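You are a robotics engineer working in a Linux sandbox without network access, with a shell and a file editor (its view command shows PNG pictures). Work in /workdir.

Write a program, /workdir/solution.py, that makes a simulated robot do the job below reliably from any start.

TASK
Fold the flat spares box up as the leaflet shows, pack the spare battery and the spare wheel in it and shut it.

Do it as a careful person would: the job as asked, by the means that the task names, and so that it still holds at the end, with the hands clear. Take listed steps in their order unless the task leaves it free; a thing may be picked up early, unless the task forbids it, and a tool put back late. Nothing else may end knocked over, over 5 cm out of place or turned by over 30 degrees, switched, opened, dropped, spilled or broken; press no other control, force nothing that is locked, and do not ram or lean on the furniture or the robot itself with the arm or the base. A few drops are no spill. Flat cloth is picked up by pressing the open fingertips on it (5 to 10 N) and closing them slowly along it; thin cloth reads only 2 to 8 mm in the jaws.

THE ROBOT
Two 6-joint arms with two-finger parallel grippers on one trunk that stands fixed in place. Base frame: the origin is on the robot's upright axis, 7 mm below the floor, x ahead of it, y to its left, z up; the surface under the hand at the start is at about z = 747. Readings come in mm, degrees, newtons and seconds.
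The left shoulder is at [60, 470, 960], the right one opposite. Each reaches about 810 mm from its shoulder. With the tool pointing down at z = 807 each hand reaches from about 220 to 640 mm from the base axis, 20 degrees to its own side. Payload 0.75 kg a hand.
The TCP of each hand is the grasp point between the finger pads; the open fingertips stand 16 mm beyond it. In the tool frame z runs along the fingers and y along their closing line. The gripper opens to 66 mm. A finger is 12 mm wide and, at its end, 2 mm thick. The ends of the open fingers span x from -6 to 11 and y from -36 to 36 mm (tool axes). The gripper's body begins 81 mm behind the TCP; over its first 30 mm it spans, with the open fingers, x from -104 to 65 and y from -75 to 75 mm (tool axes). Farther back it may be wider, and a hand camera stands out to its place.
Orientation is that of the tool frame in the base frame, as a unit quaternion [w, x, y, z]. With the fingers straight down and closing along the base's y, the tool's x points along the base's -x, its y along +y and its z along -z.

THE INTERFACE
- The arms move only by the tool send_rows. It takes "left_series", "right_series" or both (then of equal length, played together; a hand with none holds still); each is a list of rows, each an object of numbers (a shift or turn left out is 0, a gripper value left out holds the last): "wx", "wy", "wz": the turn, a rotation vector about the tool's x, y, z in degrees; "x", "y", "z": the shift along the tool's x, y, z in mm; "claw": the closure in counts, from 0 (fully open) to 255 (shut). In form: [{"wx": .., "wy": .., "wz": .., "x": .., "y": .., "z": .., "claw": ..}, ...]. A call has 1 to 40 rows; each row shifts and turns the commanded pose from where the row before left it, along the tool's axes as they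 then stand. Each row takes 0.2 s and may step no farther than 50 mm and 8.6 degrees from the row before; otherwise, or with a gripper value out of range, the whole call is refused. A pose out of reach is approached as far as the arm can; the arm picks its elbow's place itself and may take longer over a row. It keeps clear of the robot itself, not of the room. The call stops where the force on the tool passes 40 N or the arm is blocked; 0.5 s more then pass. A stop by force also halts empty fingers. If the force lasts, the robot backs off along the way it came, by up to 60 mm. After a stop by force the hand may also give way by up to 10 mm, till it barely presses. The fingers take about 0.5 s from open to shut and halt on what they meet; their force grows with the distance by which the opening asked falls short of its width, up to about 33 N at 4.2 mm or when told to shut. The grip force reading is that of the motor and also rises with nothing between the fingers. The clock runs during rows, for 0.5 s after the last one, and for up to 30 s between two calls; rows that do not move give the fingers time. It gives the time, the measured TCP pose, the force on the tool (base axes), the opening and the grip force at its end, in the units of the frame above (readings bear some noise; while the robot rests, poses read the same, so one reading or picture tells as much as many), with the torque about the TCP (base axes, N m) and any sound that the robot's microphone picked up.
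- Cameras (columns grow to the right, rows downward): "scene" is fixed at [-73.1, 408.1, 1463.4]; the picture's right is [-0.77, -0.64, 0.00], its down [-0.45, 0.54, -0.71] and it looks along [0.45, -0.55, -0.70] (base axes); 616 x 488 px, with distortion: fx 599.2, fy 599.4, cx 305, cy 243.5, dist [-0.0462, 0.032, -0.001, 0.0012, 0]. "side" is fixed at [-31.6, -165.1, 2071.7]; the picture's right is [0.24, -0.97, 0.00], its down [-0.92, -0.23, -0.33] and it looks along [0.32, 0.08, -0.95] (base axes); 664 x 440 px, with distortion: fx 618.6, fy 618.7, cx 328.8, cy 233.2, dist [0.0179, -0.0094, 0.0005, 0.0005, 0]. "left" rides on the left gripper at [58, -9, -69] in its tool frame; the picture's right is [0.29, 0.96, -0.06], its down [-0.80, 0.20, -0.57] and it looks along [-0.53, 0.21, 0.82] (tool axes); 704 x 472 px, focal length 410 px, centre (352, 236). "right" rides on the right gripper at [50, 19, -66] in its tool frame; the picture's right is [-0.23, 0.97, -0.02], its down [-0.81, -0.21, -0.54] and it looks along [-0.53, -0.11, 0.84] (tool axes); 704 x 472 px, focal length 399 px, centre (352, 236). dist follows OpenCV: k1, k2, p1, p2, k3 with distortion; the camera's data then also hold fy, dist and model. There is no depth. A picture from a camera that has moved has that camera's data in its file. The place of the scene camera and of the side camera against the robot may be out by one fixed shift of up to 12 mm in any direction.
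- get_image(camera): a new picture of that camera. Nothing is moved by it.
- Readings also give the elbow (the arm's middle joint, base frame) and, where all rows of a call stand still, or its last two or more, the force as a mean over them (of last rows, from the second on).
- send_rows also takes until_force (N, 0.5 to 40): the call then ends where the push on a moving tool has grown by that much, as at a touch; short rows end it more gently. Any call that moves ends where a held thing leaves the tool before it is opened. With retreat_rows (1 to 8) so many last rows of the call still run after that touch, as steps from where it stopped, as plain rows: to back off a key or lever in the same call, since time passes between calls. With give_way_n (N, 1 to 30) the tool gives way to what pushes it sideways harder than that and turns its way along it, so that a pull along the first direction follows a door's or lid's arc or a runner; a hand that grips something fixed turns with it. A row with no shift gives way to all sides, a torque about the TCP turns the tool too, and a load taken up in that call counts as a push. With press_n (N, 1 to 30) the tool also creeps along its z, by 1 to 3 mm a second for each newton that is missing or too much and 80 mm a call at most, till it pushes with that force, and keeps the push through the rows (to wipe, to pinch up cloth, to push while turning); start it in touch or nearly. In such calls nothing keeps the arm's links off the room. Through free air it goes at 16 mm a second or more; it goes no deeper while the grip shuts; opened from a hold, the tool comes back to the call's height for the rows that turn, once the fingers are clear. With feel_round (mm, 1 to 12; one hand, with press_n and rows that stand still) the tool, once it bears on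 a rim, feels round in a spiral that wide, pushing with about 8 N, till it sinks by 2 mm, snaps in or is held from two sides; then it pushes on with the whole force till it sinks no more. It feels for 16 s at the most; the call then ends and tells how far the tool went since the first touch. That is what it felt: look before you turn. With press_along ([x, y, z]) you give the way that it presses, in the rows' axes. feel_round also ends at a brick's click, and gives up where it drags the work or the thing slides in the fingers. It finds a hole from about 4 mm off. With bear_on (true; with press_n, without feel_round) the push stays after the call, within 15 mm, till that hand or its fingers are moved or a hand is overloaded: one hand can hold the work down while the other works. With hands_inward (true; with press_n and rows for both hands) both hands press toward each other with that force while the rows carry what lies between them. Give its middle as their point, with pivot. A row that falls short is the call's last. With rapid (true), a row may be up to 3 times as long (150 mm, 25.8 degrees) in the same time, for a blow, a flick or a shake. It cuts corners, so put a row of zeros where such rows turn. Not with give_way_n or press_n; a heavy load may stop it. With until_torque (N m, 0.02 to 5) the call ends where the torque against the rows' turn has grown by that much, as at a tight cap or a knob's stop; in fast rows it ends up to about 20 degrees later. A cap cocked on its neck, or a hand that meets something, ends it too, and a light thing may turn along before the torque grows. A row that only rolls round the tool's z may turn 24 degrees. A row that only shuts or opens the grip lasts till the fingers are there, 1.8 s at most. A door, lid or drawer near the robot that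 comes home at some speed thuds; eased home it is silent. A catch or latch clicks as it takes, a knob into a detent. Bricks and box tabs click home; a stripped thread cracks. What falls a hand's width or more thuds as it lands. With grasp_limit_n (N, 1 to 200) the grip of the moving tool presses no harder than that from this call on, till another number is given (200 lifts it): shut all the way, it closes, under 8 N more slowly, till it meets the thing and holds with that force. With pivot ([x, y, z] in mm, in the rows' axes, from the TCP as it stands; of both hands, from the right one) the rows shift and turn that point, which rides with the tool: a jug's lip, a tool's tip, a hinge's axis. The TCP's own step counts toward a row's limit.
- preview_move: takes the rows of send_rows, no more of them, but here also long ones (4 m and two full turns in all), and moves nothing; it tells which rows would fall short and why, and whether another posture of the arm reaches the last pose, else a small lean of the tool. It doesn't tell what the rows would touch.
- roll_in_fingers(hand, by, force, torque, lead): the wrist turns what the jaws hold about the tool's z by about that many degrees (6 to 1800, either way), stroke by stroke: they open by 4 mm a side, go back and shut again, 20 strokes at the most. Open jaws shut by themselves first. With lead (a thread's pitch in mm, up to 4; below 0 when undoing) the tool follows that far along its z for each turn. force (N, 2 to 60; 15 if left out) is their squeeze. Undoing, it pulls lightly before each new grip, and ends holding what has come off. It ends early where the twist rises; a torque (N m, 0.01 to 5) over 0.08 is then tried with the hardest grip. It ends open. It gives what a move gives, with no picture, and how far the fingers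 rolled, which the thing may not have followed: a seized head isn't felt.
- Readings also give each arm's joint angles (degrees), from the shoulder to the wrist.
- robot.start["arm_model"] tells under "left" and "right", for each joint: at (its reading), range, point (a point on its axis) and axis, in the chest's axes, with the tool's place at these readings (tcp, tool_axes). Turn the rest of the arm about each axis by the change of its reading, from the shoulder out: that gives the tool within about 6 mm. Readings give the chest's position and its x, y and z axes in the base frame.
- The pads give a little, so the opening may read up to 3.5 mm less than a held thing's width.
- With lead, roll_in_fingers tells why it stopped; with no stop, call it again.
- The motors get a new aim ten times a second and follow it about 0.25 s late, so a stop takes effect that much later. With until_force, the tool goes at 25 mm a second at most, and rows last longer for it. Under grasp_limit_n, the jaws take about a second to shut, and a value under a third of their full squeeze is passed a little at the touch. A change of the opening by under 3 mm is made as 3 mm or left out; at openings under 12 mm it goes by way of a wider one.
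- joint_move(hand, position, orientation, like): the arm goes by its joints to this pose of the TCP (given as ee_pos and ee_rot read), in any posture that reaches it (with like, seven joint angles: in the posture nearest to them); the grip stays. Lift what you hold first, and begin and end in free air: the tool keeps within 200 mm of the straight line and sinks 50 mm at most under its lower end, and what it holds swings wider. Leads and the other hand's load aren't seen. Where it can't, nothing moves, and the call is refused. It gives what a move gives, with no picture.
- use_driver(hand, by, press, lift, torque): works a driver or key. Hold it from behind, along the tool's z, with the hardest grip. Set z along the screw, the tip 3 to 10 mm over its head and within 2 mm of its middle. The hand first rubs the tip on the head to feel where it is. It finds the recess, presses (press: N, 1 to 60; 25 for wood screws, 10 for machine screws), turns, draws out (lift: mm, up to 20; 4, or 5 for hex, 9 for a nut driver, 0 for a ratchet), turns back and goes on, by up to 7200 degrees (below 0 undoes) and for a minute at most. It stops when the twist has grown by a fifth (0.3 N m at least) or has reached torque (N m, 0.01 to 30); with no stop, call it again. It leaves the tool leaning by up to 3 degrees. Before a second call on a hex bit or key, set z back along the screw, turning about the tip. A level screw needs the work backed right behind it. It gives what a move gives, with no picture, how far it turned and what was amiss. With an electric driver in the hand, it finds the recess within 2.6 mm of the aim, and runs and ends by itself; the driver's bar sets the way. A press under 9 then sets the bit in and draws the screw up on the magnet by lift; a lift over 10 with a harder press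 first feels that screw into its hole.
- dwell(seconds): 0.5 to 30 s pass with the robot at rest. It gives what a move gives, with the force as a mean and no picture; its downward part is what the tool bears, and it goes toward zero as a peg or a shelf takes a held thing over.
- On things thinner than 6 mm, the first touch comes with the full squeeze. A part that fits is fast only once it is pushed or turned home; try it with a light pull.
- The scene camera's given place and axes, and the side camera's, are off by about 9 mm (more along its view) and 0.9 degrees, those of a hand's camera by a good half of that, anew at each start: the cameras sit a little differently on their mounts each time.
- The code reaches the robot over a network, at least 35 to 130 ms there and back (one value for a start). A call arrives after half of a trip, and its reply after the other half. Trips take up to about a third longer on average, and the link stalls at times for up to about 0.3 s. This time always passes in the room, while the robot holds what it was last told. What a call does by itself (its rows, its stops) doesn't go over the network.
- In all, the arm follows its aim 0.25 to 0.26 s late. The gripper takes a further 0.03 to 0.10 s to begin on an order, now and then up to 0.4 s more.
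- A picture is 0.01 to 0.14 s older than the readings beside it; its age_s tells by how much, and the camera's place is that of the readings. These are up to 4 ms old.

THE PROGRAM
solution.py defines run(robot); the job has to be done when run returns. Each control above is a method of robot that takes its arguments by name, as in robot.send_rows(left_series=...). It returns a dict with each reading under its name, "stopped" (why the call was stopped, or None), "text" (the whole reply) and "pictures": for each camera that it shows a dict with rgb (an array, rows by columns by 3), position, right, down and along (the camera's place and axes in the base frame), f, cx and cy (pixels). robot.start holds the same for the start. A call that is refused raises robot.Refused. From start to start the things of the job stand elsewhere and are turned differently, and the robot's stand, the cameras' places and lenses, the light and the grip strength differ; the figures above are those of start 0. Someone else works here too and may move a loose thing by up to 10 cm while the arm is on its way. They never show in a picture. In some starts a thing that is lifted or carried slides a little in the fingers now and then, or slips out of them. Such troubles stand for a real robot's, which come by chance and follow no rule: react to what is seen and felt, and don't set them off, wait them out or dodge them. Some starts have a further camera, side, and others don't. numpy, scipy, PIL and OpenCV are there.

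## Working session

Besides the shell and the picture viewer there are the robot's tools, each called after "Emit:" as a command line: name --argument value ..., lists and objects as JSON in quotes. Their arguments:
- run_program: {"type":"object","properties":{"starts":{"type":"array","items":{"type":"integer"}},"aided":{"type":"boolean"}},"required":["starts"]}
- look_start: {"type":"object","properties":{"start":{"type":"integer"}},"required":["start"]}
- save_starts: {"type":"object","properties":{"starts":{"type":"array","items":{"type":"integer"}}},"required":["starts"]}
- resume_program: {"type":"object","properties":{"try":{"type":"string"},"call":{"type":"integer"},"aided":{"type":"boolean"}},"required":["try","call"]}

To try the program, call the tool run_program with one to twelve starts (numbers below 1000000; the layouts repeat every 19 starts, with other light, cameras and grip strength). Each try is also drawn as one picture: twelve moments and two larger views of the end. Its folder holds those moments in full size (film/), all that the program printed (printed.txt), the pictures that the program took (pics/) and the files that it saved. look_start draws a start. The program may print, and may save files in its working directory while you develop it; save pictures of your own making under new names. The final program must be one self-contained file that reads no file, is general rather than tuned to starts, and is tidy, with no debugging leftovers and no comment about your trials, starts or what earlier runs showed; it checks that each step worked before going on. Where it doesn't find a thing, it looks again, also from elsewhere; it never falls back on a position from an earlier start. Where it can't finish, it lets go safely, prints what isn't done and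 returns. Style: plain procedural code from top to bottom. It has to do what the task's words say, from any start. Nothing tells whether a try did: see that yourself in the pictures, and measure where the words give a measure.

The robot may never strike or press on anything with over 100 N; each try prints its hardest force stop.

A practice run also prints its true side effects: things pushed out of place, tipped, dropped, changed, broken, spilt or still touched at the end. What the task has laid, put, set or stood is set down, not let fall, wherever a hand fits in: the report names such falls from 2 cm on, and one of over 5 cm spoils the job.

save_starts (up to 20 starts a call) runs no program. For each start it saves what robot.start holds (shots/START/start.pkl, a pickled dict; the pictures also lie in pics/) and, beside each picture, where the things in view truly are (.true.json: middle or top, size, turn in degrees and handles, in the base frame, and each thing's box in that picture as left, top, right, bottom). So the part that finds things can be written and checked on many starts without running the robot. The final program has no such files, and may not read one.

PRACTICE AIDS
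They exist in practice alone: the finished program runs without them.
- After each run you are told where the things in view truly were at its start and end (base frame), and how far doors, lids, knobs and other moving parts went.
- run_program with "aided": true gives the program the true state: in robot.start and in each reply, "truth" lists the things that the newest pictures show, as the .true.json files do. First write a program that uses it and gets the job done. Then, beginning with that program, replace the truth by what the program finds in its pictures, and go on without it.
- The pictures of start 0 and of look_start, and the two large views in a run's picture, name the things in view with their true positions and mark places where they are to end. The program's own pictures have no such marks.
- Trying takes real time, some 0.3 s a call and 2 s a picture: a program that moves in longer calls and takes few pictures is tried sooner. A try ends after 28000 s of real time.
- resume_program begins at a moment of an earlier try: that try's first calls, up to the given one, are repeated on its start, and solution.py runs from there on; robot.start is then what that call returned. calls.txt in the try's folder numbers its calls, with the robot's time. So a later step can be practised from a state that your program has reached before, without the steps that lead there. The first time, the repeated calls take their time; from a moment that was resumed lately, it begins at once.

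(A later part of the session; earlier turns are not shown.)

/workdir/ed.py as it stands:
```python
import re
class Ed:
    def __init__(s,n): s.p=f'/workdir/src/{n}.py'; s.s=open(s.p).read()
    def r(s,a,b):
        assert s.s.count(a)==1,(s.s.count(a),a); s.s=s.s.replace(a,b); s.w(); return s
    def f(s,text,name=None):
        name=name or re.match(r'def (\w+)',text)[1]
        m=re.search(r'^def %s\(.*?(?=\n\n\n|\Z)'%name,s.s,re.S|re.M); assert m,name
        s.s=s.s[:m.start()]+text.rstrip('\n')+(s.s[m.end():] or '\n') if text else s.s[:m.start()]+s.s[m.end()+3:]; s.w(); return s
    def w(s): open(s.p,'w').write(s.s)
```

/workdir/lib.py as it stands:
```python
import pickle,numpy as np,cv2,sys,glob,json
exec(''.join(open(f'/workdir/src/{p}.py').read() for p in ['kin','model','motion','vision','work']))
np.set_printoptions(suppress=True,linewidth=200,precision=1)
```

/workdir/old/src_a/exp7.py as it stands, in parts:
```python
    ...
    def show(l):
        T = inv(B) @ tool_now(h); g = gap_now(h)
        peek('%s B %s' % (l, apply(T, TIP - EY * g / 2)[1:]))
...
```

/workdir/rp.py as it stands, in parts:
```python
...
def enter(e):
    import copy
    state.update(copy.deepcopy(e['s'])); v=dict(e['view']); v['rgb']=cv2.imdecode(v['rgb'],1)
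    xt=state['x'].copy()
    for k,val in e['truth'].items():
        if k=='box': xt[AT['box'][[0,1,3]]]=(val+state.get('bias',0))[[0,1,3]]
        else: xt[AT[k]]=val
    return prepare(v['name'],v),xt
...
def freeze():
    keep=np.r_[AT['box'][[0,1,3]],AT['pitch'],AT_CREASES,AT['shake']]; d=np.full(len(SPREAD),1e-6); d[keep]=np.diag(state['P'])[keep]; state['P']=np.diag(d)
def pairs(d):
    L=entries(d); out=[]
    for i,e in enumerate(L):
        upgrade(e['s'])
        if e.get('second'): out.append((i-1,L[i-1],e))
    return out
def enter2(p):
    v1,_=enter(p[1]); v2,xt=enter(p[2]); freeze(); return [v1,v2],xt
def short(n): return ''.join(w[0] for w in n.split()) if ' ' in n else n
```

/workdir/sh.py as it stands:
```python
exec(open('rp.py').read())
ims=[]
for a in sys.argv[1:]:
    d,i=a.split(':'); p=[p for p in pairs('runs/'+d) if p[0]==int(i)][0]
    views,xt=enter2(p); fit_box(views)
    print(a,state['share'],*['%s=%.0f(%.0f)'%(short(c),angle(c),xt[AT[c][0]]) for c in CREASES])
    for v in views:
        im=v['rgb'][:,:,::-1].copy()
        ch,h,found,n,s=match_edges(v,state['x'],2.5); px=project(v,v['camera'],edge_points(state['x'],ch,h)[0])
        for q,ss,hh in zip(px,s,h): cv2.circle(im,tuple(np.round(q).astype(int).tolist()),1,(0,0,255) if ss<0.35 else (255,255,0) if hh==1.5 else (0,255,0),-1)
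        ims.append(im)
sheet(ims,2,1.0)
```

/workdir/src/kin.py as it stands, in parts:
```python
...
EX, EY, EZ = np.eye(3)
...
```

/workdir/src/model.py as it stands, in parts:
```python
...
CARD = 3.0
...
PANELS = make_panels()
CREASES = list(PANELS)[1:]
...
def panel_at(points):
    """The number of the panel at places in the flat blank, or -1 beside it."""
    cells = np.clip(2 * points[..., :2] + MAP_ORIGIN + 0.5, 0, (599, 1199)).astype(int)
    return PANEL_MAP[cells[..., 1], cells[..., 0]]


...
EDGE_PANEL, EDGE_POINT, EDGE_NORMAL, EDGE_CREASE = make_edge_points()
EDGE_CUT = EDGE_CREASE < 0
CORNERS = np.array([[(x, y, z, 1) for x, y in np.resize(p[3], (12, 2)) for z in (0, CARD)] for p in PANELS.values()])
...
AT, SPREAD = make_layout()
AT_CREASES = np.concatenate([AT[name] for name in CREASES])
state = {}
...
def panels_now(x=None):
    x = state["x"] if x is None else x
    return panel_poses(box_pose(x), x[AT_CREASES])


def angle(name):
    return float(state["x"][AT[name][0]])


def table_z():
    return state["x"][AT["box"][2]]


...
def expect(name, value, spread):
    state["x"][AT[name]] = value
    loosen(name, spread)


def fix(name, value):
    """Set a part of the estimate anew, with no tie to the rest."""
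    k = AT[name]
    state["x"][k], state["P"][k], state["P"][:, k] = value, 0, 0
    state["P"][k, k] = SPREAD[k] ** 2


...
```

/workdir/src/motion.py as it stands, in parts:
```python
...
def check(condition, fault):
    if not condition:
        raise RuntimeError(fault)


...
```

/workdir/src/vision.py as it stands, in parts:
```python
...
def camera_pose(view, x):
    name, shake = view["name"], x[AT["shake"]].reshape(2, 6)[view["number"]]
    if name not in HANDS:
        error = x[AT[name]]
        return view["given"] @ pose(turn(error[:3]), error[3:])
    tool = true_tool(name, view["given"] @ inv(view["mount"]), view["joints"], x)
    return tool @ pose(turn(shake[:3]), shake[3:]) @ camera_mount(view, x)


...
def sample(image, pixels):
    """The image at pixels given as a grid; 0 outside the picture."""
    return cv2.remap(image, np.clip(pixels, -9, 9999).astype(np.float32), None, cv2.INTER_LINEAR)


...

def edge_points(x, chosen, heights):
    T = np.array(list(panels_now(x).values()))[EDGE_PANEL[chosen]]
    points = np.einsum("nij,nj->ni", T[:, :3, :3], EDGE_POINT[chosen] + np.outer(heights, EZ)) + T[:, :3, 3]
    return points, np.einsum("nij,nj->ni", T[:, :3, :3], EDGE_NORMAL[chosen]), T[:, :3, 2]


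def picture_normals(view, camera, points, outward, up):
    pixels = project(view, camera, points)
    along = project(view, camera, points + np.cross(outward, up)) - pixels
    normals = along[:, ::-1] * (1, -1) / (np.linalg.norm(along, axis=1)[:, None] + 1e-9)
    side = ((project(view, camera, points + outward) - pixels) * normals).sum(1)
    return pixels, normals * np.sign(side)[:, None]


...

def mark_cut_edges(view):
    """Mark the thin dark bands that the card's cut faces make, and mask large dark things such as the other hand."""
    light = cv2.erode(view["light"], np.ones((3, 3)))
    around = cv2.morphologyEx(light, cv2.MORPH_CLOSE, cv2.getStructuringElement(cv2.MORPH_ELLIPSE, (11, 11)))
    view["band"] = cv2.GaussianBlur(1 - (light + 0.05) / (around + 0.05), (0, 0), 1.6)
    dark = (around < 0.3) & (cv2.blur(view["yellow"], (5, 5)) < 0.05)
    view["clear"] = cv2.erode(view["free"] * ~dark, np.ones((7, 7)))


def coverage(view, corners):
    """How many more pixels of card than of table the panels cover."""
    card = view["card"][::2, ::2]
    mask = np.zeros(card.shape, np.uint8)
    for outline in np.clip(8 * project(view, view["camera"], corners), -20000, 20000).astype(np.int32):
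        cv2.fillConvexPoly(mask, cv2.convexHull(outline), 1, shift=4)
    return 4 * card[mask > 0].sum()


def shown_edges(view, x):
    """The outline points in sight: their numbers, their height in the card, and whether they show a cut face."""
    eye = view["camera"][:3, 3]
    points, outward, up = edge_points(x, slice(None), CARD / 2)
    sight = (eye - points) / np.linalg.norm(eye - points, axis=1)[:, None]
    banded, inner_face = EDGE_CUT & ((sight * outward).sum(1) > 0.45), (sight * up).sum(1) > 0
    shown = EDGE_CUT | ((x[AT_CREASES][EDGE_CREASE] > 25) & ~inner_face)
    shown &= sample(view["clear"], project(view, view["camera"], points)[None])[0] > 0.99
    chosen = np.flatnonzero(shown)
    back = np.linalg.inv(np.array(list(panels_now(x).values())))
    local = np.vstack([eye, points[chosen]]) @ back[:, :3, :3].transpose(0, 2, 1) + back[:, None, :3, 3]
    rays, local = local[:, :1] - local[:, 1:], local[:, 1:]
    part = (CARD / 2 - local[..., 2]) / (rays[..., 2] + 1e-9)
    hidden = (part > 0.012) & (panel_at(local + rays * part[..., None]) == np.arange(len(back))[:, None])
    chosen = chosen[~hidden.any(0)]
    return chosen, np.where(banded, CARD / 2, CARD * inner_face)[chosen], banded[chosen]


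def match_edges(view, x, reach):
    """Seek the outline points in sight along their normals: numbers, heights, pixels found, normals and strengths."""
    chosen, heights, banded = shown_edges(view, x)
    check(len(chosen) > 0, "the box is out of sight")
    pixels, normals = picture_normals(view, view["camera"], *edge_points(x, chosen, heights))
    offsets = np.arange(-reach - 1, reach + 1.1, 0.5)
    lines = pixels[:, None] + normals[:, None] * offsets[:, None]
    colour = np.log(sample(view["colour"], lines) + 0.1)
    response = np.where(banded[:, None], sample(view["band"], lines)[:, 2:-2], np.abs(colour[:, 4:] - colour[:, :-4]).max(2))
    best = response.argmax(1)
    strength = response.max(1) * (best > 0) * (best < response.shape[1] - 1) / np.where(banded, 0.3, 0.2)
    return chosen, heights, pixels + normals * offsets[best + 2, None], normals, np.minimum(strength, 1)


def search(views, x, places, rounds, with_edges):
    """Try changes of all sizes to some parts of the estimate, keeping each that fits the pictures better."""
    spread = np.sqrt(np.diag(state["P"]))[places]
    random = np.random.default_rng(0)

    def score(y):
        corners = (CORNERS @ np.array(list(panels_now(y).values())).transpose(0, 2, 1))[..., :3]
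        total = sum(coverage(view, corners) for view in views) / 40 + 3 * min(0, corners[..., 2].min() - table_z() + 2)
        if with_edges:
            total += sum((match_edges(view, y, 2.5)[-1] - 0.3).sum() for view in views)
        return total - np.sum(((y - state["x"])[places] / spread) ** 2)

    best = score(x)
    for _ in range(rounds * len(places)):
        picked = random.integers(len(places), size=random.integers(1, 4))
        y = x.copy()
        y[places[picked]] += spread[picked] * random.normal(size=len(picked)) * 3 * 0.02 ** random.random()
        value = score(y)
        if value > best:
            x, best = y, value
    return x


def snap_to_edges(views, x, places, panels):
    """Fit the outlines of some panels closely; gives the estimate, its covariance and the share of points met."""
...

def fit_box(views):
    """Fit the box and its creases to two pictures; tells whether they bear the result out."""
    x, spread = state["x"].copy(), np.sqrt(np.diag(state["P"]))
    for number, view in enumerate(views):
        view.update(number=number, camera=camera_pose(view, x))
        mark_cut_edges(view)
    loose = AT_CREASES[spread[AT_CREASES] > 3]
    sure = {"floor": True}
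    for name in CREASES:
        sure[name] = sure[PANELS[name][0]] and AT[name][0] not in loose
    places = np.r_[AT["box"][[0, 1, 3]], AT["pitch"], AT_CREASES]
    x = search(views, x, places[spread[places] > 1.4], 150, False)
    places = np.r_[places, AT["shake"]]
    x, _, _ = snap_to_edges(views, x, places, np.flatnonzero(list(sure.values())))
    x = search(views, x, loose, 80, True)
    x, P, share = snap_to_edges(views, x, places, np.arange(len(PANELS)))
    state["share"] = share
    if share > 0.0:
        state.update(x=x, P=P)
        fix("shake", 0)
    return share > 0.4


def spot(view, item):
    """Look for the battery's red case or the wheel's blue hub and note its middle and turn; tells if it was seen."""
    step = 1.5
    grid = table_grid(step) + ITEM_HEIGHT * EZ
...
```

View /workdir/m.png

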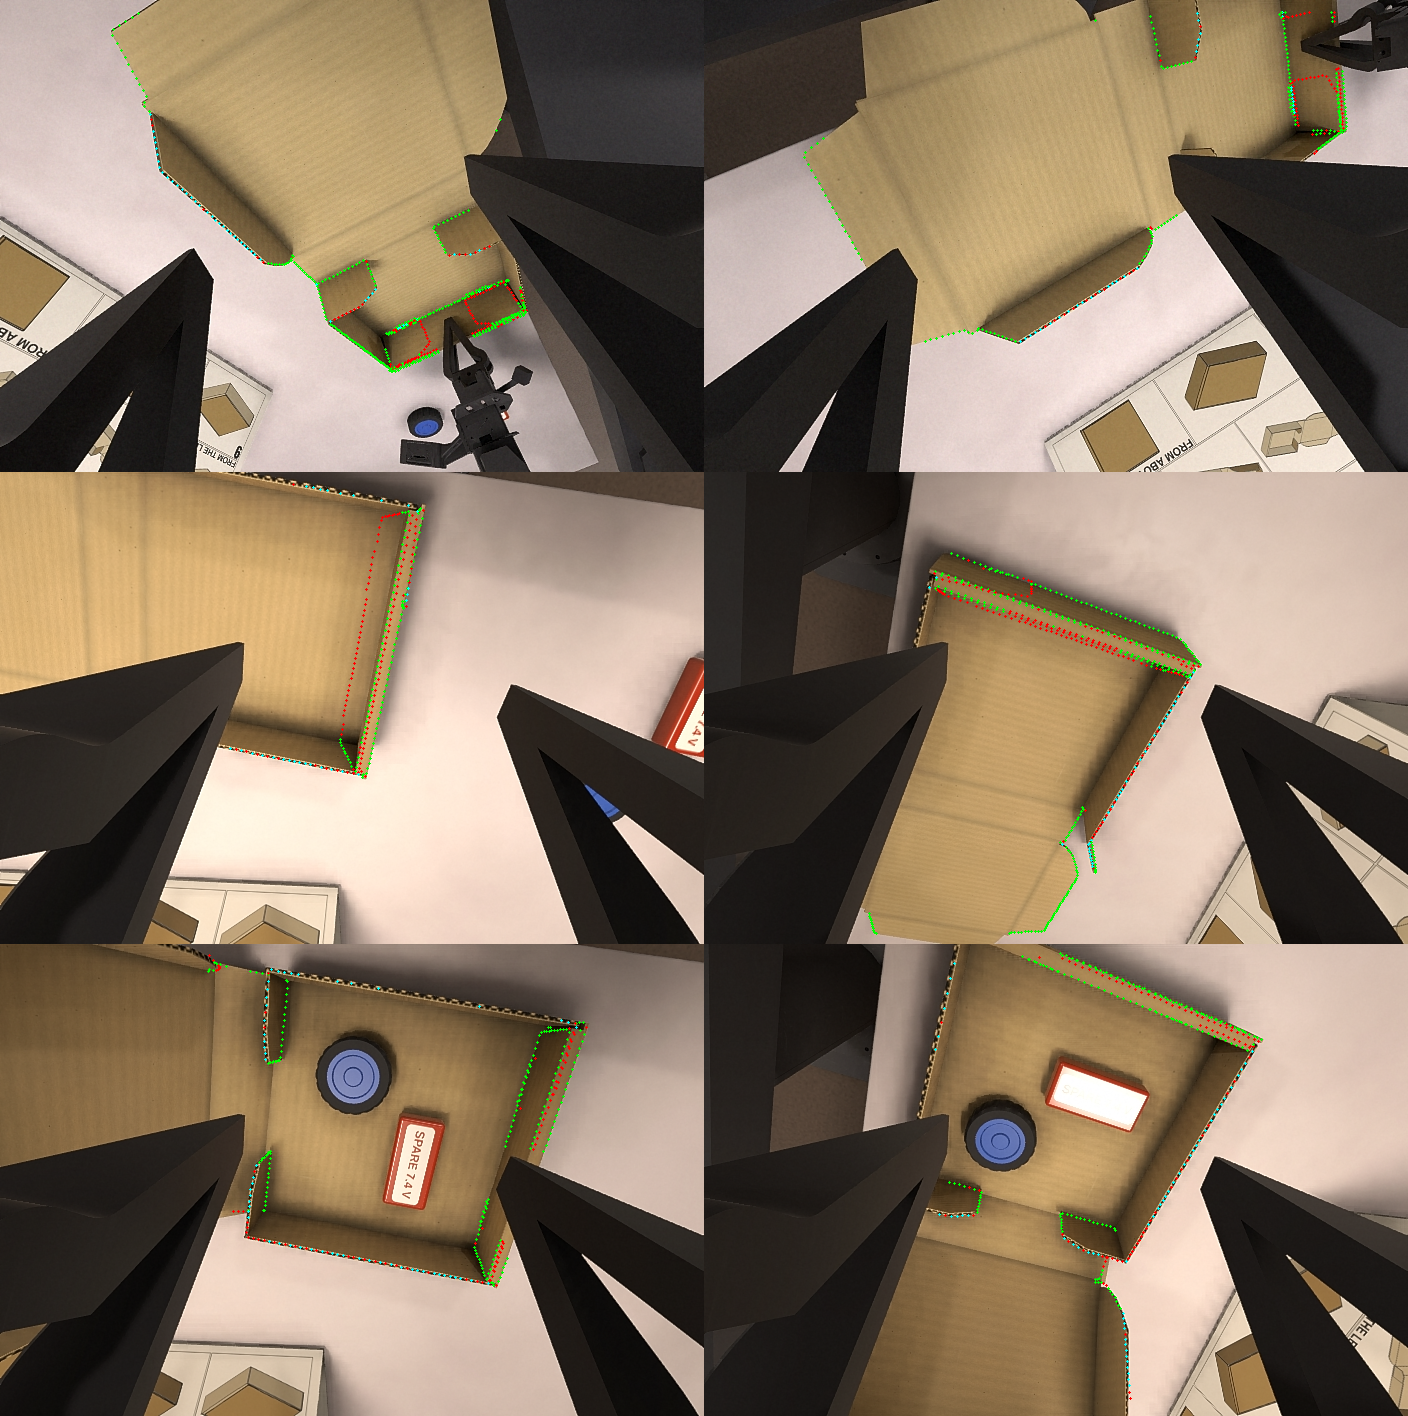

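```bash
cd /workdir && cat > t.py <<'E'
from ed import *
v=Ed('vision')
s=open('src/vision.py').read()
a=s.index('def mark_cut_edges('); b=s.index('def coverage(')
open('src/vision.py','w').write(s[:a]+s[b:])
v=Ed('vision')
v.r('''    return view


def take(''','''    dark = (cv2.morphologyEx(view["light"], cv2.MORPH_CLOSE, np.ones((9, 9))) < 0.3) & (cv2.blur(view["yellow"], (5, 5)) < 0.05)
    view["clear"] = cv2.erode(view["free"] * ~dark, np.ones((7, 7)))
    return view


def take(''')
v.f('''def edge_points(x, chosen, heights):
    """Outline points in the room, mitred at the creases, with the outward and upward directions of their panels."""
    T = np.array(list(panels_now(x).values()))[EDGE_PANEL[chosen]]
    folds = np.append(x[AT_CREASES], 0)[EDGE_CREASE[chosen]]
    mitres = (CARD / 2 - heights) * np.tan(np.radians(folds) / 2)
    flat = EDGE_POINT[chosen] + np.outer(heights, EZ) + EDGE_NORMAL[chosen] * mitres[:, None]
    points = np.einsum("nij,nj->ni", T[:, :3, :3], flat) + T[:, :3, 3]
    return points, np.einsum("nij,nj->ni", T[:, :3, :3], EDGE_NORMAL[chosen]), T[:, :3, 2]
''')
v.r('''    shown = EDGE_CUT | ((x[AT_CREASES][EDGE_CREASE] > 25) & ~inner_face)
''','''    shown = EDGE_CUT | (x[AT_CREASES][EDGE_CREASE] > 17)
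''')
v.r('''    hidden = (part > 0.012) & (panel_at(local + rays * part[..., None]) == np.arange(len(back))[:, None])
    chosen = chosen[~hidden.any(0)]
''','''    behind = (part > 0) & (np.abs(local[..., 2] - CARD / 2) > 0.8)
    chosen = chosen[~np.any(behind & (panel_at(local + rays * part[..., None]) == np.arange(len(back))[:, None]), axis=0)]
''')
v.f('''def match_edges(view, x, reach):
    """Seek the outline points in sight along their normals: numbers, heights, pixels found, normals and strengths."""
    chosen, heights, banded = shown_edges(view, x)
    check(len(chosen) > 0, "the box is out of sight")
    pixels, normals = picture_normals(view, view["camera"], *edge_points(x, chosen, heights))
    offsets = np.arange(-reach - 4, reach + 4.1, 0.5)
    lines, along = pixels[:, None] + normals[:, None] * offsets[:, None], normals[:, None, ::-1] * (1, -1)
    colour = sum(np.log(sample(view["colour"], lines + along * d) + 0.1) for d in (-4, -2, 0, 2, 4)) / 5
    red = cv2.GaussianBlur(colour[..., 0], (7, 1), 1.5)
    valley = (np.minimum(red[:, :-16], red[:, 16:]) - red[:, 8:-8]) / 0.25
    response = np.where(banded[:, None], valley, np.abs(colour[:, 10:-6] - colour[:, 6:-10]).max(2) / 0.17)
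    best = response.argmax(1)
    strength = response.max(1) * (best > 0) * (best < response.shape[1] - 1)
    return chosen, heights, pixels + normals * offsets[best + 8, None], normals, np.clip(strength, 0, 1)
''')
v.f('''def search(views, x, places, rounds, with_edges):
    """Try changes of all sizes to some parts of the estimate, keeping each that fits the pictures better."""
    spread = np.sqrt(np.diag(state["P"]))
    random = np.random.default_rng(0)
    best = agreement(views, x, places, with_edges)
    for _ in range(rounds * len(places)):
        picked = random.choice(places, random.integers(1, 4))
        y = x.copy()
        y[picked] += spread[picked] * random.normal(size=len(picked)) * 3 * 0.02 ** random.random()
        value = agreement(views, y, places, with_edges) if y[AT_CREASES].max() < 115 else -np.inf
        if value > best:
            x, best = y, value
    return x
''')
v.r('''def search(''','''def agreement(views, x, places, with_edges):
    """How well an estimate suits the pictures, the table under it and what was expected."""
    corners = (CORNERS @ np.array(list(panels_now(x).values())).transpose(0, 2, 1))[..., :3]
    total = sum(coverage(view, corners) for view in views) / 40 + 3 * min(0, corners[..., 2].min() - table_z() + 2)
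    if with_edges:
        total += sum((match_edges(view, x, 2)[-1] - 0.3).sum() for view in views)
    return total - np.sum((x - state["x"])[places] ** 2 / state["P"][places, places])


def search(''')
v.f('''def fit_box(views):
    """Fit the box to two pictures, with the last fold taken as made, half made or failed; tells if one of these holds."""
    spread = np.sqrt(np.diag(state["P"]))
    places = np.r_[AT["box"][[0, 1, 3]], AT["pitch"], AT_CREASES]
    loose = AT_CREASES[spread[AT_CREASES] > 3]
    sure = {"floor": True}
    for name in CREASES:
        sure[name] = sure[PANELS[name][0]] and AT[name][0] not in loose
    fits = []
    for undone in (0, 0.5, 1) if len(loose) else (0,):
        x = state["x"].copy()
        x[loose] += undone * (state["seen"] - x)[loose]
        for number, view in enumerate(views):
            view.update(number=number, camera=camera_pose(view, x))
        x = search(views, x, places[spread[places] > 1.4], 120, False)
        x, _, _ = snap_to_edges(views, x, np.r_[places, AT["shake"]], np.flatnonzero(list(sure.values())))
        x = search(views, x, loose, 60, True)
        x, P, share = snap_to_edges(views, x, np.r_[places, AT["shake"]], np.arange(len(PANELS)))
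        fits.append((agreement(views, x, loose, True), share, x, P))
    _, share, x, P = max(fits, key=lambda fit: fit[0])
    state["share"] = share
    if share > 0.0:
        state.update(x=x, P=P, seen=x.copy())
        fix("shake", 0)
    return share > 0.4
''')
E
python3 t.py
python3 - <<'E'
s=open('/workdir/rp.py').read()
s=s.replace('''        if e.get('second'): out.append((i-1,L[i-1],e))
''','''        if e.get('second'):
            seen=e['s']['x'].copy()
            if out:
                for c in CREASES: seen[AT[c]]=out[-1][2]['truth'].get(c,out[-1][1]['truth'].get(c,out[-1][2]['s']['x'][AT[c]]))
            e['s']['seen']=seen; e['truth']={**L[i-1]['truth'],**e['truth']}
            out.append((i-1,L[i-1],e))
''')
open('/workdir/rp.py','w').write(s)
E
cat > ev.py <<'E'
exec(open('rp.py').read())
import time
cv2.setNumThreads(1)
for d in sys.argv[1:]:
  print('\n',d,end=' '); sh=[]; tt=time.time()
  for p in pairs('runs/'+d)[:46]:
    views,xt=enter2(p); t=time.time(); x0=state['x'].copy()
    loose=[c for c in CREASES if state['P'][AT[c][0], AT[c][0]] > 4 and c in p[2]['truth']]
    ok=fit_box(views); x=state['x']; sh.append(state['share'])
    bad=[c for c in loose if abs(angle(c)-xt[AT[c][0]])>2]
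    if bad or state['share']<0.55 or np.abs((x-xt)[[0,1,3,4]]).max()>4: print(p[0],'%.2f'%state['share'],(x-xt)[[0,1,3]].round(),*['%s=%.0f(%.0f)'%(short(c),angle(c),xt[AT[c][0]]) for c in bad],end='; ')
  print('share',np.percentile(sh,[0,10,50])*100,'t %.1f'%((time.time()-tt)/len(sh)))
E
export OMP_NUM_THREADS=1 OPENBLAS_NUM_THREADS=1; (python3 ev.py 063_start2 062_start10 060_start10 >a.txt & python3 ev.py 059_start0 059_start10 061_start10  >b.txt; wait); cat a.txt b.txt | tr -s ' '
```

```text
 063_start2 12 0.69 [-1. 1. 0.] fs=78(82); 28 0.75 [0. 1. 0.] nfe=-15(-23); 36 0.68 [2. 1. 0.] nfe=81(84); 40 0.63 [2. 2. 0.] ffe=87(90); 46 0.65 [2. 4. 0.] front=94(90) rim=73(79) inner=47(100); 62 0.49 [1. 1. 0.]; 78 0.47 [1. 1. 0.]; 80 0.53 [3. 1. 0.]; 84 0.54 [3. 1. 0.]; 88 0.59 [4. 1. 0.] lid=23(20) flap=88(73); 90 0.54 [-1. 1. 0.]; share [47.2 55.1 67.2] t 2.8

 062_start10 8 0.57 [ 2. -0. -0.] nbe=93(90); 12 0.51 [ 1. -0. -0.]; 16 0.52 [ 1. -1. -0.]; 20 0.51 [ 0. 0. -0.]; 22 0.73 [ 1. -0. -0.] back=42(40) lid=2(4); 36 0.58 [ 0. -2. 0.] back=91(89) lid=89(92) flap=94(88); share [50.8 51.6 63.4] t 1.8

 060_start10 4 0.71 [ 2. -1. 0.] rim=95(76) inner=81(103); 20 0.47 [ 1. -1. -0.]; 22 0.53 [-1. -1. 0.]; 24 0.50 [ 0. -1. -0.] nw=88(85); 26 0.55 [-0. -2. -0.]; 28 0.53 [-0. -1. -0.]; 30 0.63 [ 1. -1. 0.] back=49(4) lid=-1(31); 34 0.68 [ 1. -0. -0.] back=17(7) lid=33(47); 38 0.76 [ 1. -1. -0.] back=13(4) lid=35(45); 42 0.75 [ 1. -2. -0.] back=13(4) lid=35(46); 46 0.73 [ 1. -1. -0.] back=13(5) lid=34(45); 50 0.74 [ 1. -1. -0.] back=13(4) lid=35(46); share [47.5 52.8 67.7] t 3.3

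 059_start0 6 0.67 [-0. 0. -0.] fbe=16(18); 30 0.73 [ 0. -0. 0.] nfe=-15(-23); 36 0.54 [-2. -0. 0.]; 38 0.53 [-0. 0. -0.]; 42 0.52 [ 0. 0. -0.]; 44 0.49 [ 0. 0. -0.]; 46 0.49 [-2. 0. 0.] front=16(13); 48 0.60 [-3. 3. 0.] front=94(90) rim=78(70) inner=77(108); 54 0.34 [-4. 24. -0.]; 56 0.47 [-2. 3. 0.] front=96(51) rim=96(21) inner=130(66); 58 0.46 [-3. 3. 0.] front=91(48) rim=100(20) inner=127(66); 60 0.41 [-3. 10. -0.] front=57(49) rim=27(20) inner=56(66); 62 0.44 [-3. 3. 1.] front=86(51) rim=60(20) inner=157(54); 64 0.35 [-3. 5. 0.] front=107(52) rim=98(31) inner=142(66); 66 0.44 [-2. 2. 0.] front=97(51) rim=100(22) inner=127(66); 68 0.43 [-3. 3. 0.] front=93(51) rim=157(19) inner=53(66); share [34.3 43.4 62.8] t 2.7

 059_start10 22 0.51 [ 0. -1. -0.] ns=75(82); 28 0.54 [ 1. -1. -0.] nfe=-17(-21); 30 0.50 [ 1. -0. 0.]; 46 0.51 [ 1. 2. -0.] front=105(51) rim=107(56) inner=153(35); 48 0.76 [ 1. -1. 0.] rim=30(44) inner=65(52); 50 0.70 [ 0. 3. -0.] front=57(52) rim=24(45) inner=85(64); 52 0.77 [ 1. -0. -0.] rim=30(33) inner=67(64); 54 0.75 [ 1. 0. -0.] rim=26(30) inner=54(51); 56 0.75 [ 1. 0. -0.] rim=45(31) inner=51(64); 58 0.73 [ 1. 2. -0.] rim=48(30) inner=45(64); 60 0.73 [1. 0. 0.] rim=44(30) inner=51(64); 62 0.76 [-0. 2. 0.] rim=46(29) inner=46(64); 64 0.43 [ 1. -1. -0.] front=95(48) rim=110(29) inner=125(64); 66 0.73 [1. 2. 0.] rim=50(28) inner=42(64); share [42.8 52. 72.6] t 2.8

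 061_start10 4 0.66 [ 3. -1. -0.] nbe=93(90); share [57.3 58.7 66.1] t 1.7
```

```bash
cd /workdir && export OMP_NUM_THREADS=1 OPENBLAS_NUM_THREADS=1; python3 sh.py 059_start0:56 059_start10:22 060_start10:38
```

```text
059_start0:56 0.4673998428908091 front=96(51) rim=96(21) inner=130(66) back=0(-0) lid=-0(0) flap=0(0) ns=90(90) nfe=87(88) nbe=-16(-17) nw=0(0) fs=90(90) ffe=89(89) fbe=-17(-15) fw=1(1)
059_start10:22 0.5065217391304347 front=0(1) rim=0(1) inner=0(0) back=0(-0) lid=0(0) flap=0(0) ns=75(82) nfe=0(-1) nbe=28(7) nw=0(0) fs=79(79) ffe=-1(-1) fbe=10(10) fw=-0(0)
060_start10:38 0.7592592592592593 front=89(89) rim=88(88) inner=91(92) back=13(4) lid=35(45) flap=74(74) ns=89(89) nfe=90(90) nbe=83(83) nw=84(84) fs=90(90) ffe=90(90) fbe=88(88) fw=84(84)
```

View /workdir/m.png

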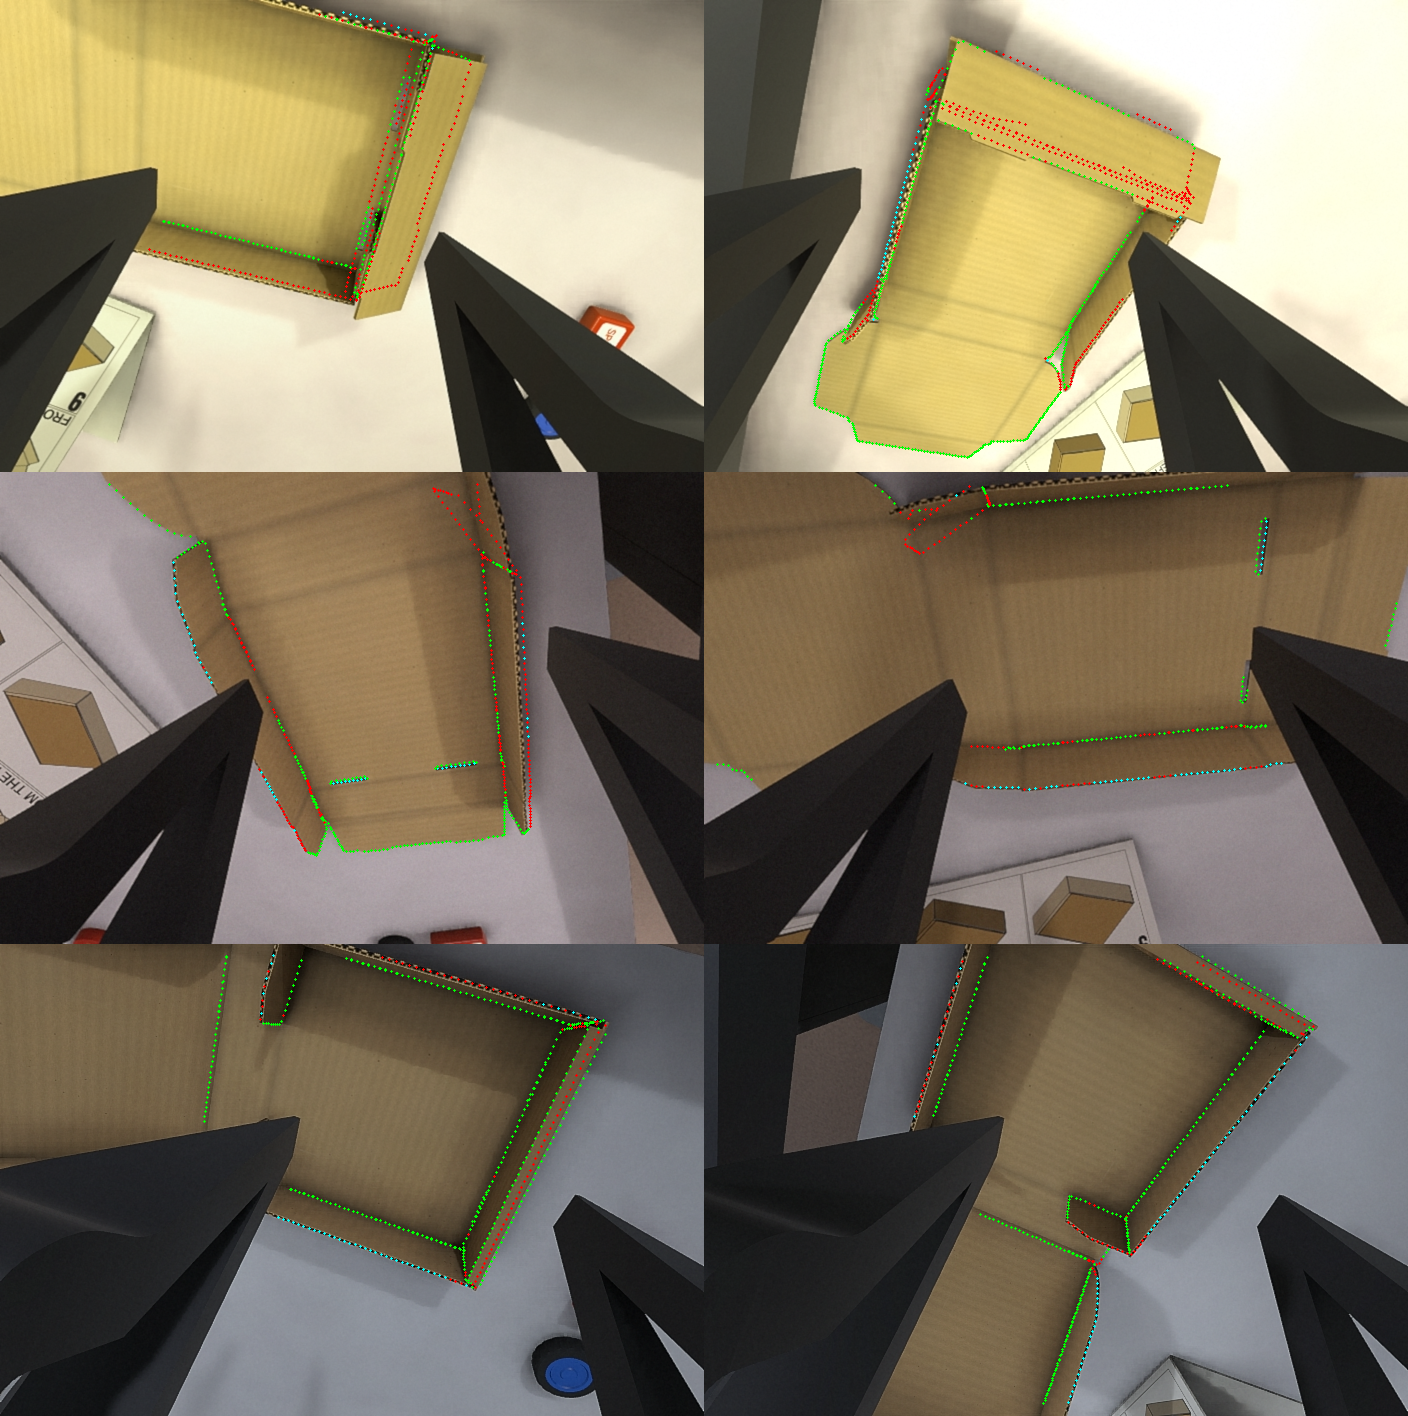

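```bash
cd /workdir && export OMP_NUM_THREADS=1 OPENBLAS_NUM_THREADS=1; cat > t.py <<'E'
exec(open('rp.py').read())
real=shown_edges
def no_concave(view,x):
    c,h,b=real(view,x); k=EDGE_CUT[c]&~b; return c[k],h[k],b[k]
np.set_printoptions(precision=0)
for d,i in (('059_start0',44),('059_start10',34),('063_start2',30),('062_start10',24)):
    p=[p for p in pairs('runs/'+d) if p[0]==i][0]; views,xt=enter2(p)
    for n,v in enumerate(views): v.update(number=n,camera=camera_pose(v,xt))
    shown_edges=no_concave
    x,_,s=snap_to_edges(views,xt,np.r_[0,1,3,AT['shake']],np.arange(15)); print(d,s,(x-xt)[:4]*10)
    A={'band':[],'tex':[],'conc':[]}
    for v in views:
        c,h,b=real(v,x); px,nm=picture_normals(v,v['camera'],*edge_points(x,c,h)); off=np.arange(-8,8.1,1)
        lines=px[:,None]+nm[:,None]*off[:,None]; al=nm[:,None,::-1]*(1,-1)
        col=np.array([np.log(sample(v['light'],lines+al*k)+0.1) for k in np.arange(-6,6.1,1.5)])
        A['band']+=list(col.mean(0)[b]); A['tex']+=list(np.abs(col[4:]+col[:-4]-2*col[2:-2]).mean(0)[b])
        k=(EDGE_CREASE[c]>=0)&(h==3)&(EDGE_PANEL[c]==0); A['conc']+=list(col.mean(0)[k])
    for k,a in A.items(): a=np.array(a); print(k,len(a),(100*(np.median(a,0)-(0 if k=='tex' else np.median(a,0).min()))).astype(int))
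    a=np.array(A['tex']); print('tex peak pct',np.percentile(a.max(1),[10,50,90])*100,'argmax',np.bincount(a.argmax(1),minlength=17))
E
python3 t.py | tr -s ' '
```

```text
059_start0 0.837160751565762 [ 8. 4. 0. -1.]
band 203 [ 4 6 7 9 11 13 14 10 0 2 12 18 13 11 12 13 14]
tex 203 [ 1 1 1 1 1 3 7 13 24 29 22 9 2 1 1 0 0]
conc 135 [27 25 22 19 15 10 7 3 0 0 2 6 9 12 16 19 21]
tex peak pct [20. 40. 70.] argmax [ 0 0 0 0 0 2 1 28 22 117 28 0 1 2 1 0 1]
059_start10 0.9127358490566038 [ 5. -10. 0. 1.]
band 146 [30 31 32 33 33 34 38 29 5 0 19 37 39 38 39 39 40]
tex 146 [ 2 2 2 2 2 2 5 21 33 52 34 7 2 1 1 1 1]
conc 101 [27 25 21 18 13 8 3 0 2 12 19 22 25 28 31 34 37]
tex peak pct [37. 56. 83.] argmax [ 0 0 0 0 0 0 1 13 18 91 23 0 0 0 0 0 0]
063_start2 0.7774193548387097 [ 6. 15. 0. 4.]
band 143 [ 0 0 0 0 0 3 14 16 2 7 39 52 53 53 53 54 55]
tex 143 [ 2 1 2 1 1 2 6 16 29 37 15 2 1 1 1 1 1]
conc 115 [43 40 35 31 25 20 16 13 5 0 2 7 11 14 16 16 17]
tex peak pct [16. 40. 54.] argmax [ 0 0 0 0 0 0 1 4 45 90 3 0 0 0 0 0 0]
062_start10 0.7194244604316546 [12. -6. 0. 2.]
band 178 [ 9 11 13 15 25 32 28 23 16 4 0 21 29 33 33 33 34]
tex 178 [ 2 2 2 2 2 3 4 14 28 44 42 12 2 2 1 1 1]
conc 206 [30 28 25 23 19 13 7 2 0 4 11 15 16 19 22 26 28]
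tex peak pct [33. 53. 89.] argmax [ 2 0 0 2 1 2 1 17 28 57 63 4 0 0 0 1 0]
```

```bash
cd /workdir && cat > t.py <<'E'
from ed import *
v=Ed('vision')
v.f('''def match_edges(view, x, reach):
    """Seek the outline points in sight along their normals: numbers, heights, pixels found, normals and strengths.
    A cut face shows its corrugation, the inside of a fold is a dark line, and any other edge is a step in colour."""
    chosen, heights = shown_edges(view, x)
    check(len(chosen) > 0, "the box is out of sight")
    pixels, normals = picture_normals(view, view["camera"], *edge_points(x, chosen, heights))
    offsets = np.arange(-reach - 4, reach + 4.1, 0.5)
    lines, along = pixels[:, None] + normals[:, None] * offsets[:, None], normals[:, None, ::-1] * (1, -1)
    light = np.log(np.array([sample(view["light"], lines + along * d) for d in np.arange(-6, 7, 1.5)]) + 0.1)
    colour, mean = np.log(sample(view["colour"], lines) + 0.1), light.mean(0)
    ripple = cv2.blur(np.abs(light[4:] + light[:-4] - 2 * light[2:-2]).mean(0), (5, 1))[:, 8:-8] / 0.2
    valley = (mean[:, :-16] + mean[:, 16:] - 2 * mean[:, 8:-8]) / 0.25
    step = np.abs(colour[:, 10:-6] - colour[:, 6:-10]).max(2) / 0.2
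    response = np.select([heights[:, None] == CARD / 2, ((heights == CARD) & ~EDGE_CUT[chosen])[:, None]], [ripple, valley], step)
    best = response.argmax(1)
    strength = response.max(1) * (best > 0) * (best < response.shape[1] - 1)
    return chosen, heights, pixels + normals * offsets[best + 8, None], normals, np.clip(strength, 0, 1)
''')
v.r('''    return chosen, np.where(banded, CARD / 2, CARD * inner_face)[chosen], banded[chosen]''','''    return chosen, np.where(cut_face, CARD / 2, CARD * inner_face)[chosen]''')
v.r('banded, inner_face =','cut_face, inner_face =')
v.r('their numbers, their height in the card, and whether they show a cut face.','their numbers, and at what height in the card they show.')
E
python3 t.py
python3 - <<'E'
s=open('/workdir/rp.py').read()
s=s.replace('''v2,xt=enter(p[2]); freeze(); return''','''v2,xt=enter(p[2]); freeze()
    for sd in ('near','far'):
        if state['P'][AT[sd+' side'][0],AT[sd+' side'][0]]>300: expect(sd+' back ear',8,8)
    return''')
open('/workdir/rp.py','w').write(s)
E
cat > evall.sh <<'E'
export OMP_NUM_THREADS=1 OPENBLAS_NUM_THREADS=1; (python3 ev.py 063_start2 062_start10 060_start10 >a.txt & python3 ev.py 059_start0 059_start10 061_start10  >b.txt; wait); cat a.txt b.txt | tr -s ' '
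E
bash evall.sh
```

```text
 063_start2 10 0.87 [-0. 1. 0.] fbe=18(21); 28 0.90 [1. 1. 0.] nfe=-15(-23); 46 0.73 [2. 4. 0.] front=93(90) rim=90(79) inner=69(100); 72 0.84 [3. 0. 0.] back=41(39) lid=-3(-0); 88 0.73 [4. 1. 0.] back=41(45) lid=24(20) flap=88(73) fw=79(81); share [67. 72.8 83.8] t 3.3

 062_start10 16 0.75 [ 2. -0. -0.] nw=83(85); 22 0.80 [ 2. -1. -0.] lid=2(4); 36 0.62 [ 2. -1. -0.] flap=92(88); share [62.4 70.3 73.6] t 2.0

 060_start10 4 0.75 [ 1. -1. 0.] rim=95(76) inner=82(103); 24 0.74 [ 2. -1. -0.] nw=83(85); 28 0.70 [ 1. -1. -0.] flap=76(73); 30 0.70 [ 1. -1. 0.] back=33(4) lid=0(31); 34 0.77 [ 2. -1. 0.] back=35(7) lid=5(47); 38 0.82 [ 2. -1. -0.] back=8(4) lid=39(45); 42 0.79 [ 2. -2. -0.] back=9(4) lid=39(46); 46 0.83 [ 2. -1. -0.] back=9(5) lid=38(45); 50 0.83 [ 2. -1. -0.] back=8(4) lid=40(46); share [68.7 70.4 75.5] t 4.0

 059_start0 30 0.85 [ 1. 0. -0.] nfe=-15(-23); 48 0.74 [ 1. 0. -0.] rim=81(70) inner=79(108); 54 0.38 [-1. 22. 0.]; 56 0.59 [ 1. 0. -0.] front=94(51) rim=99(21) inner=130(66); 58 0.77 [ 0. 1. -0.] rim=31(20) inner=55(66); 60 0.56 [ 0. 3. -0.] front=93(49) rim=108(20) inner=120(66); 62 0.72 [ 1. 0. -0.] rim=27(20) inner=47(54); 64 0.78 [ 1. 0. -0.] rim=28(31); 66 0.67 [ 0. 0. -0.] front=46(51) rim=35(22) inner=64(66); 68 0.54 [ 0. 0. -0.] front=90(51) rim=138(19) inner=82(66); share [38.2 61.8 84.7] t 3.2

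 059_start10 6 0.89 [-0. -0. -0.] fbe=19(22); 46 0.50 [ 1. 2. -0.] front=108(51) rim=109(56) inner=139(35); 48 0.41 [1. 1. 0.] front=105(50) rim=110(44) inner=134(52); 50 0.43 [ 1. -1. 0.] front=110(52) rim=102(45) inner=147(64); 52 0.82 [ 1. -1. -0.] rim=27(33) inner=70(64); 54 0.53 [ 1. -2. 0.] front=93(52) rim=97(30) inner=133(51); 56 0.49 [ 1. -1. -0.] front=102(52) rim=111(31) inner=132(64); 58 0.51 [ 1. -3. 0.] front=92(48) rim=118(30) inner=121(64); 60 0.55 [ 1. -2. 0.] front=42(52) rim=43(30) inner=58(64); 62 0.49 [ 1. -1. 0.] front=100(52) rim=106(29) inner=129(64); 64 0.53 [ 1. -3. 0.] front=92(48) rim=112(29) inner=126(64); 66 0.50 [1. 3. 0.] front=98(47) rim=104(28) inner=134(64); share [41.2 49.5 83.9] t 3.3

 061_start10 28 0.73 [ 4. 0. -0.]; share [67.5 70.1 73.6] t 1.8
```

```bash
cd /workdir && export OMP_NUM_THREADS=1 OPENBLAS_NUM_THREADS=1; cat > dbg.py <<'E'
exec(open('rp.py').read())
s0,n0=search,snap_to_edges
def search(views,x,pl,r,e):
    y=s0(views,x,pl,r,e); print(' search',e,x[K],'%.0f'%agreement(views,x,pl,e),'>',y[K],'%.0f'%agreement(views,y,pl,e)); return y
for a in sys.argv[2:]:
    d,i=a.split(':'); p=[p for p in pairs('runs/'+d) if p[0]==int(i)][0]
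    K=np.r_[1,[AT[c][0] for c in sys.argv[1].split(',')]]
    views,xt=enter2(p); fit_box(views); print(xt[K],agreement(views,xt,K,False),agreement(views,xt,K,True),state['x'][K],agreement(views,state['x'],K,True))
E
python3 dbg.py front,rim,inner 059_start10:56 | tr -s ' '
```

```text
 search False [-8.7 90. 90. 90. ] 3764 > [-11.5 47.2 31.4 62.3] 4361
 search True [-10. 90. 90. 90.] 3891 > [-10. 89.9 111.5 114.6] 4427
 search False [-8.7 71. 60.2 70.4] 3951 > [-2.4 58.6 37.5 56.5] 4364
 search True [-6.3 90. 90. 90. ] 3960 > [ -6.3 106.4 112.7 113.9] 4466
 search False [-8.7 52. 30.5 50.8] 4317 > [-7.8 52.1 32.9 65. ] 4368
 search True [-7.8 90. 90. 90. ] 3969 > [ -7.8 104.4 114.5 113.1] 4465
[-6.5 52.2 30.7 64.1] -4921.043574379139 -4736.309199379139 [ -7.6 102.1 110.7 131.7] 4546.84033203125
```

```bash
cd /workdir && cat > t.py <<'E'
from ed import *
v=Ed('vision')
v.r('''        x, _, _ = snap_to_edges(views, x, np.r_[places, AT["shake"]], np.flatnonzero(list(sure.values())))
        x = search(views, x, loose, 60, True)
''','''        placed, _, _ = snap_to_edges(views, x, np.r_[places, AT["shake"]], np.flatnonzero(list(sure.values())))
        placed[loose] = x[loose]
        x = search(views, placed, loose, 60, True)
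''')
v.r('for reach in (6, 4, 2.5):','for reach in (10, 5, 2.5):')
E
python3 t.py; bash evall.sh
```

```text
 063_start2 10 0.86 [-0. 1. 0.] fbe=18(21); 28 0.89 [1. 1. 0.] nfe=-15(-23); 46 0.71 [2. 4. 0.] front=93(90) rim=90(79) inner=69(100); 72 0.83 [3. 0. 0.] back=41(39) lid=-2(-0); 88 0.73 [4. 1. 0.] back=41(45) lid=24(20) flap=88(73) fw=78(81); share [67.6 72.7 82.9] t 3.1

 062_start10 16 0.75 [ 2. -0. -0.] nw=83(85); 22 0.80 [ 2. -1. -0.] lid=2(4); 36 0.54 [ 2. -2. -0.] back=92(89) lid=86(92) flap=79(88); share [53.5 69.9 73.3] t 1.9

 060_start10 4 0.72 [ 1. -1. 0.] rim=89(76) inner=73(103); 24 0.71 [ 2. -1. -0.] nw=83(85); 30 0.80 [ 1. -1. 0.] back=9(4) lid=24(31); 34 0.84 [ 2. -1. 0.] back=12(7) lid=38(47) fw=81(84); 38 0.81 [ 2. -1. -0.] back=8(4) lid=39(45); 42 0.77 [ 2. -2. -0.] back=9(4) lid=39(46); 46 0.82 [ 2. -1. -0.] back=9(5) lid=38(45); 50 0.82 [ 2. -1. -0.] back=8(4) lid=40(46); share [67.4 70.1 74.4] t 3.8

 059_start0 30 0.85 [ 1. 0. -0.] nfe=-15(-23); 48 0.73 [ 1. 0. -0.] rim=79(70) inner=80(108); 54 0.34 [-1. 25. 0.]; 56 0.74 [ 1. 5. -0.] rim=57(21) inner=31(66); 58 0.77 [ 0. 1. -0.] rim=31(20) inner=55(66); 60 0.73 [ 1. 0. -0.] rim=30(20) inner=56(66); 62 0.72 [ 1. 0. -0.] rim=27(20) inner=47(54); 64 0.75 [ 1. 2. -0.] rim=53(31) inner=45(66); 66 0.70 [ 0. 4. -0.] front=55(51) rim=24(22) inner=62(66); 68 0.72 [ 0. 1. -0.] rim=27(19) inner=59(66); share [33.5 71.6 84.4] t 3.4

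 059_start10 6 0.89 [ 0. -0. -0.] fbe=19(22); 46 0.75 [1. 0. 0.] rim=27(56) inner=66(35); 48 0.73 [ 1. -1. 0.] rim=27(44) inner=68(52); 50 0.75 [ 0. -0. 0.] rim=26(45) inner=81(64); 52 0.74 [ 1. 2. -0.] rim=46(33) inner=51(64); 54 0.79 [ 1. 1. -0.] front=54(52) rim=25(30) inner=55(51); 56 0.79 [ 1. -1. -0.] rim=26(31) inner=68(64); 58 0.71 [ 1. -0. 0.] rim=34(30) inner=59(64); 60 0.79 [ 1. -1. 0.] rim=25(30) inner=68(64); 62 0.79 [ 0. -0. 0.] rim=25(29); 64 0.78 [ 1. -1. -0.] inner=62(64); 66 0.77 [1. 0. 0.] rim=31(28) inner=60(64); share [71.4 74. 83.2] t 3.6

 061_start10 18 0.66 [ 2. -1. -0.] fbe=74(76); 22 0.67 [ 2. -1. -0.] fbe=74(76); 28 0.72 [ 4. 0. -0.]; share [66.1 66.3 69.8] t 1.8
```

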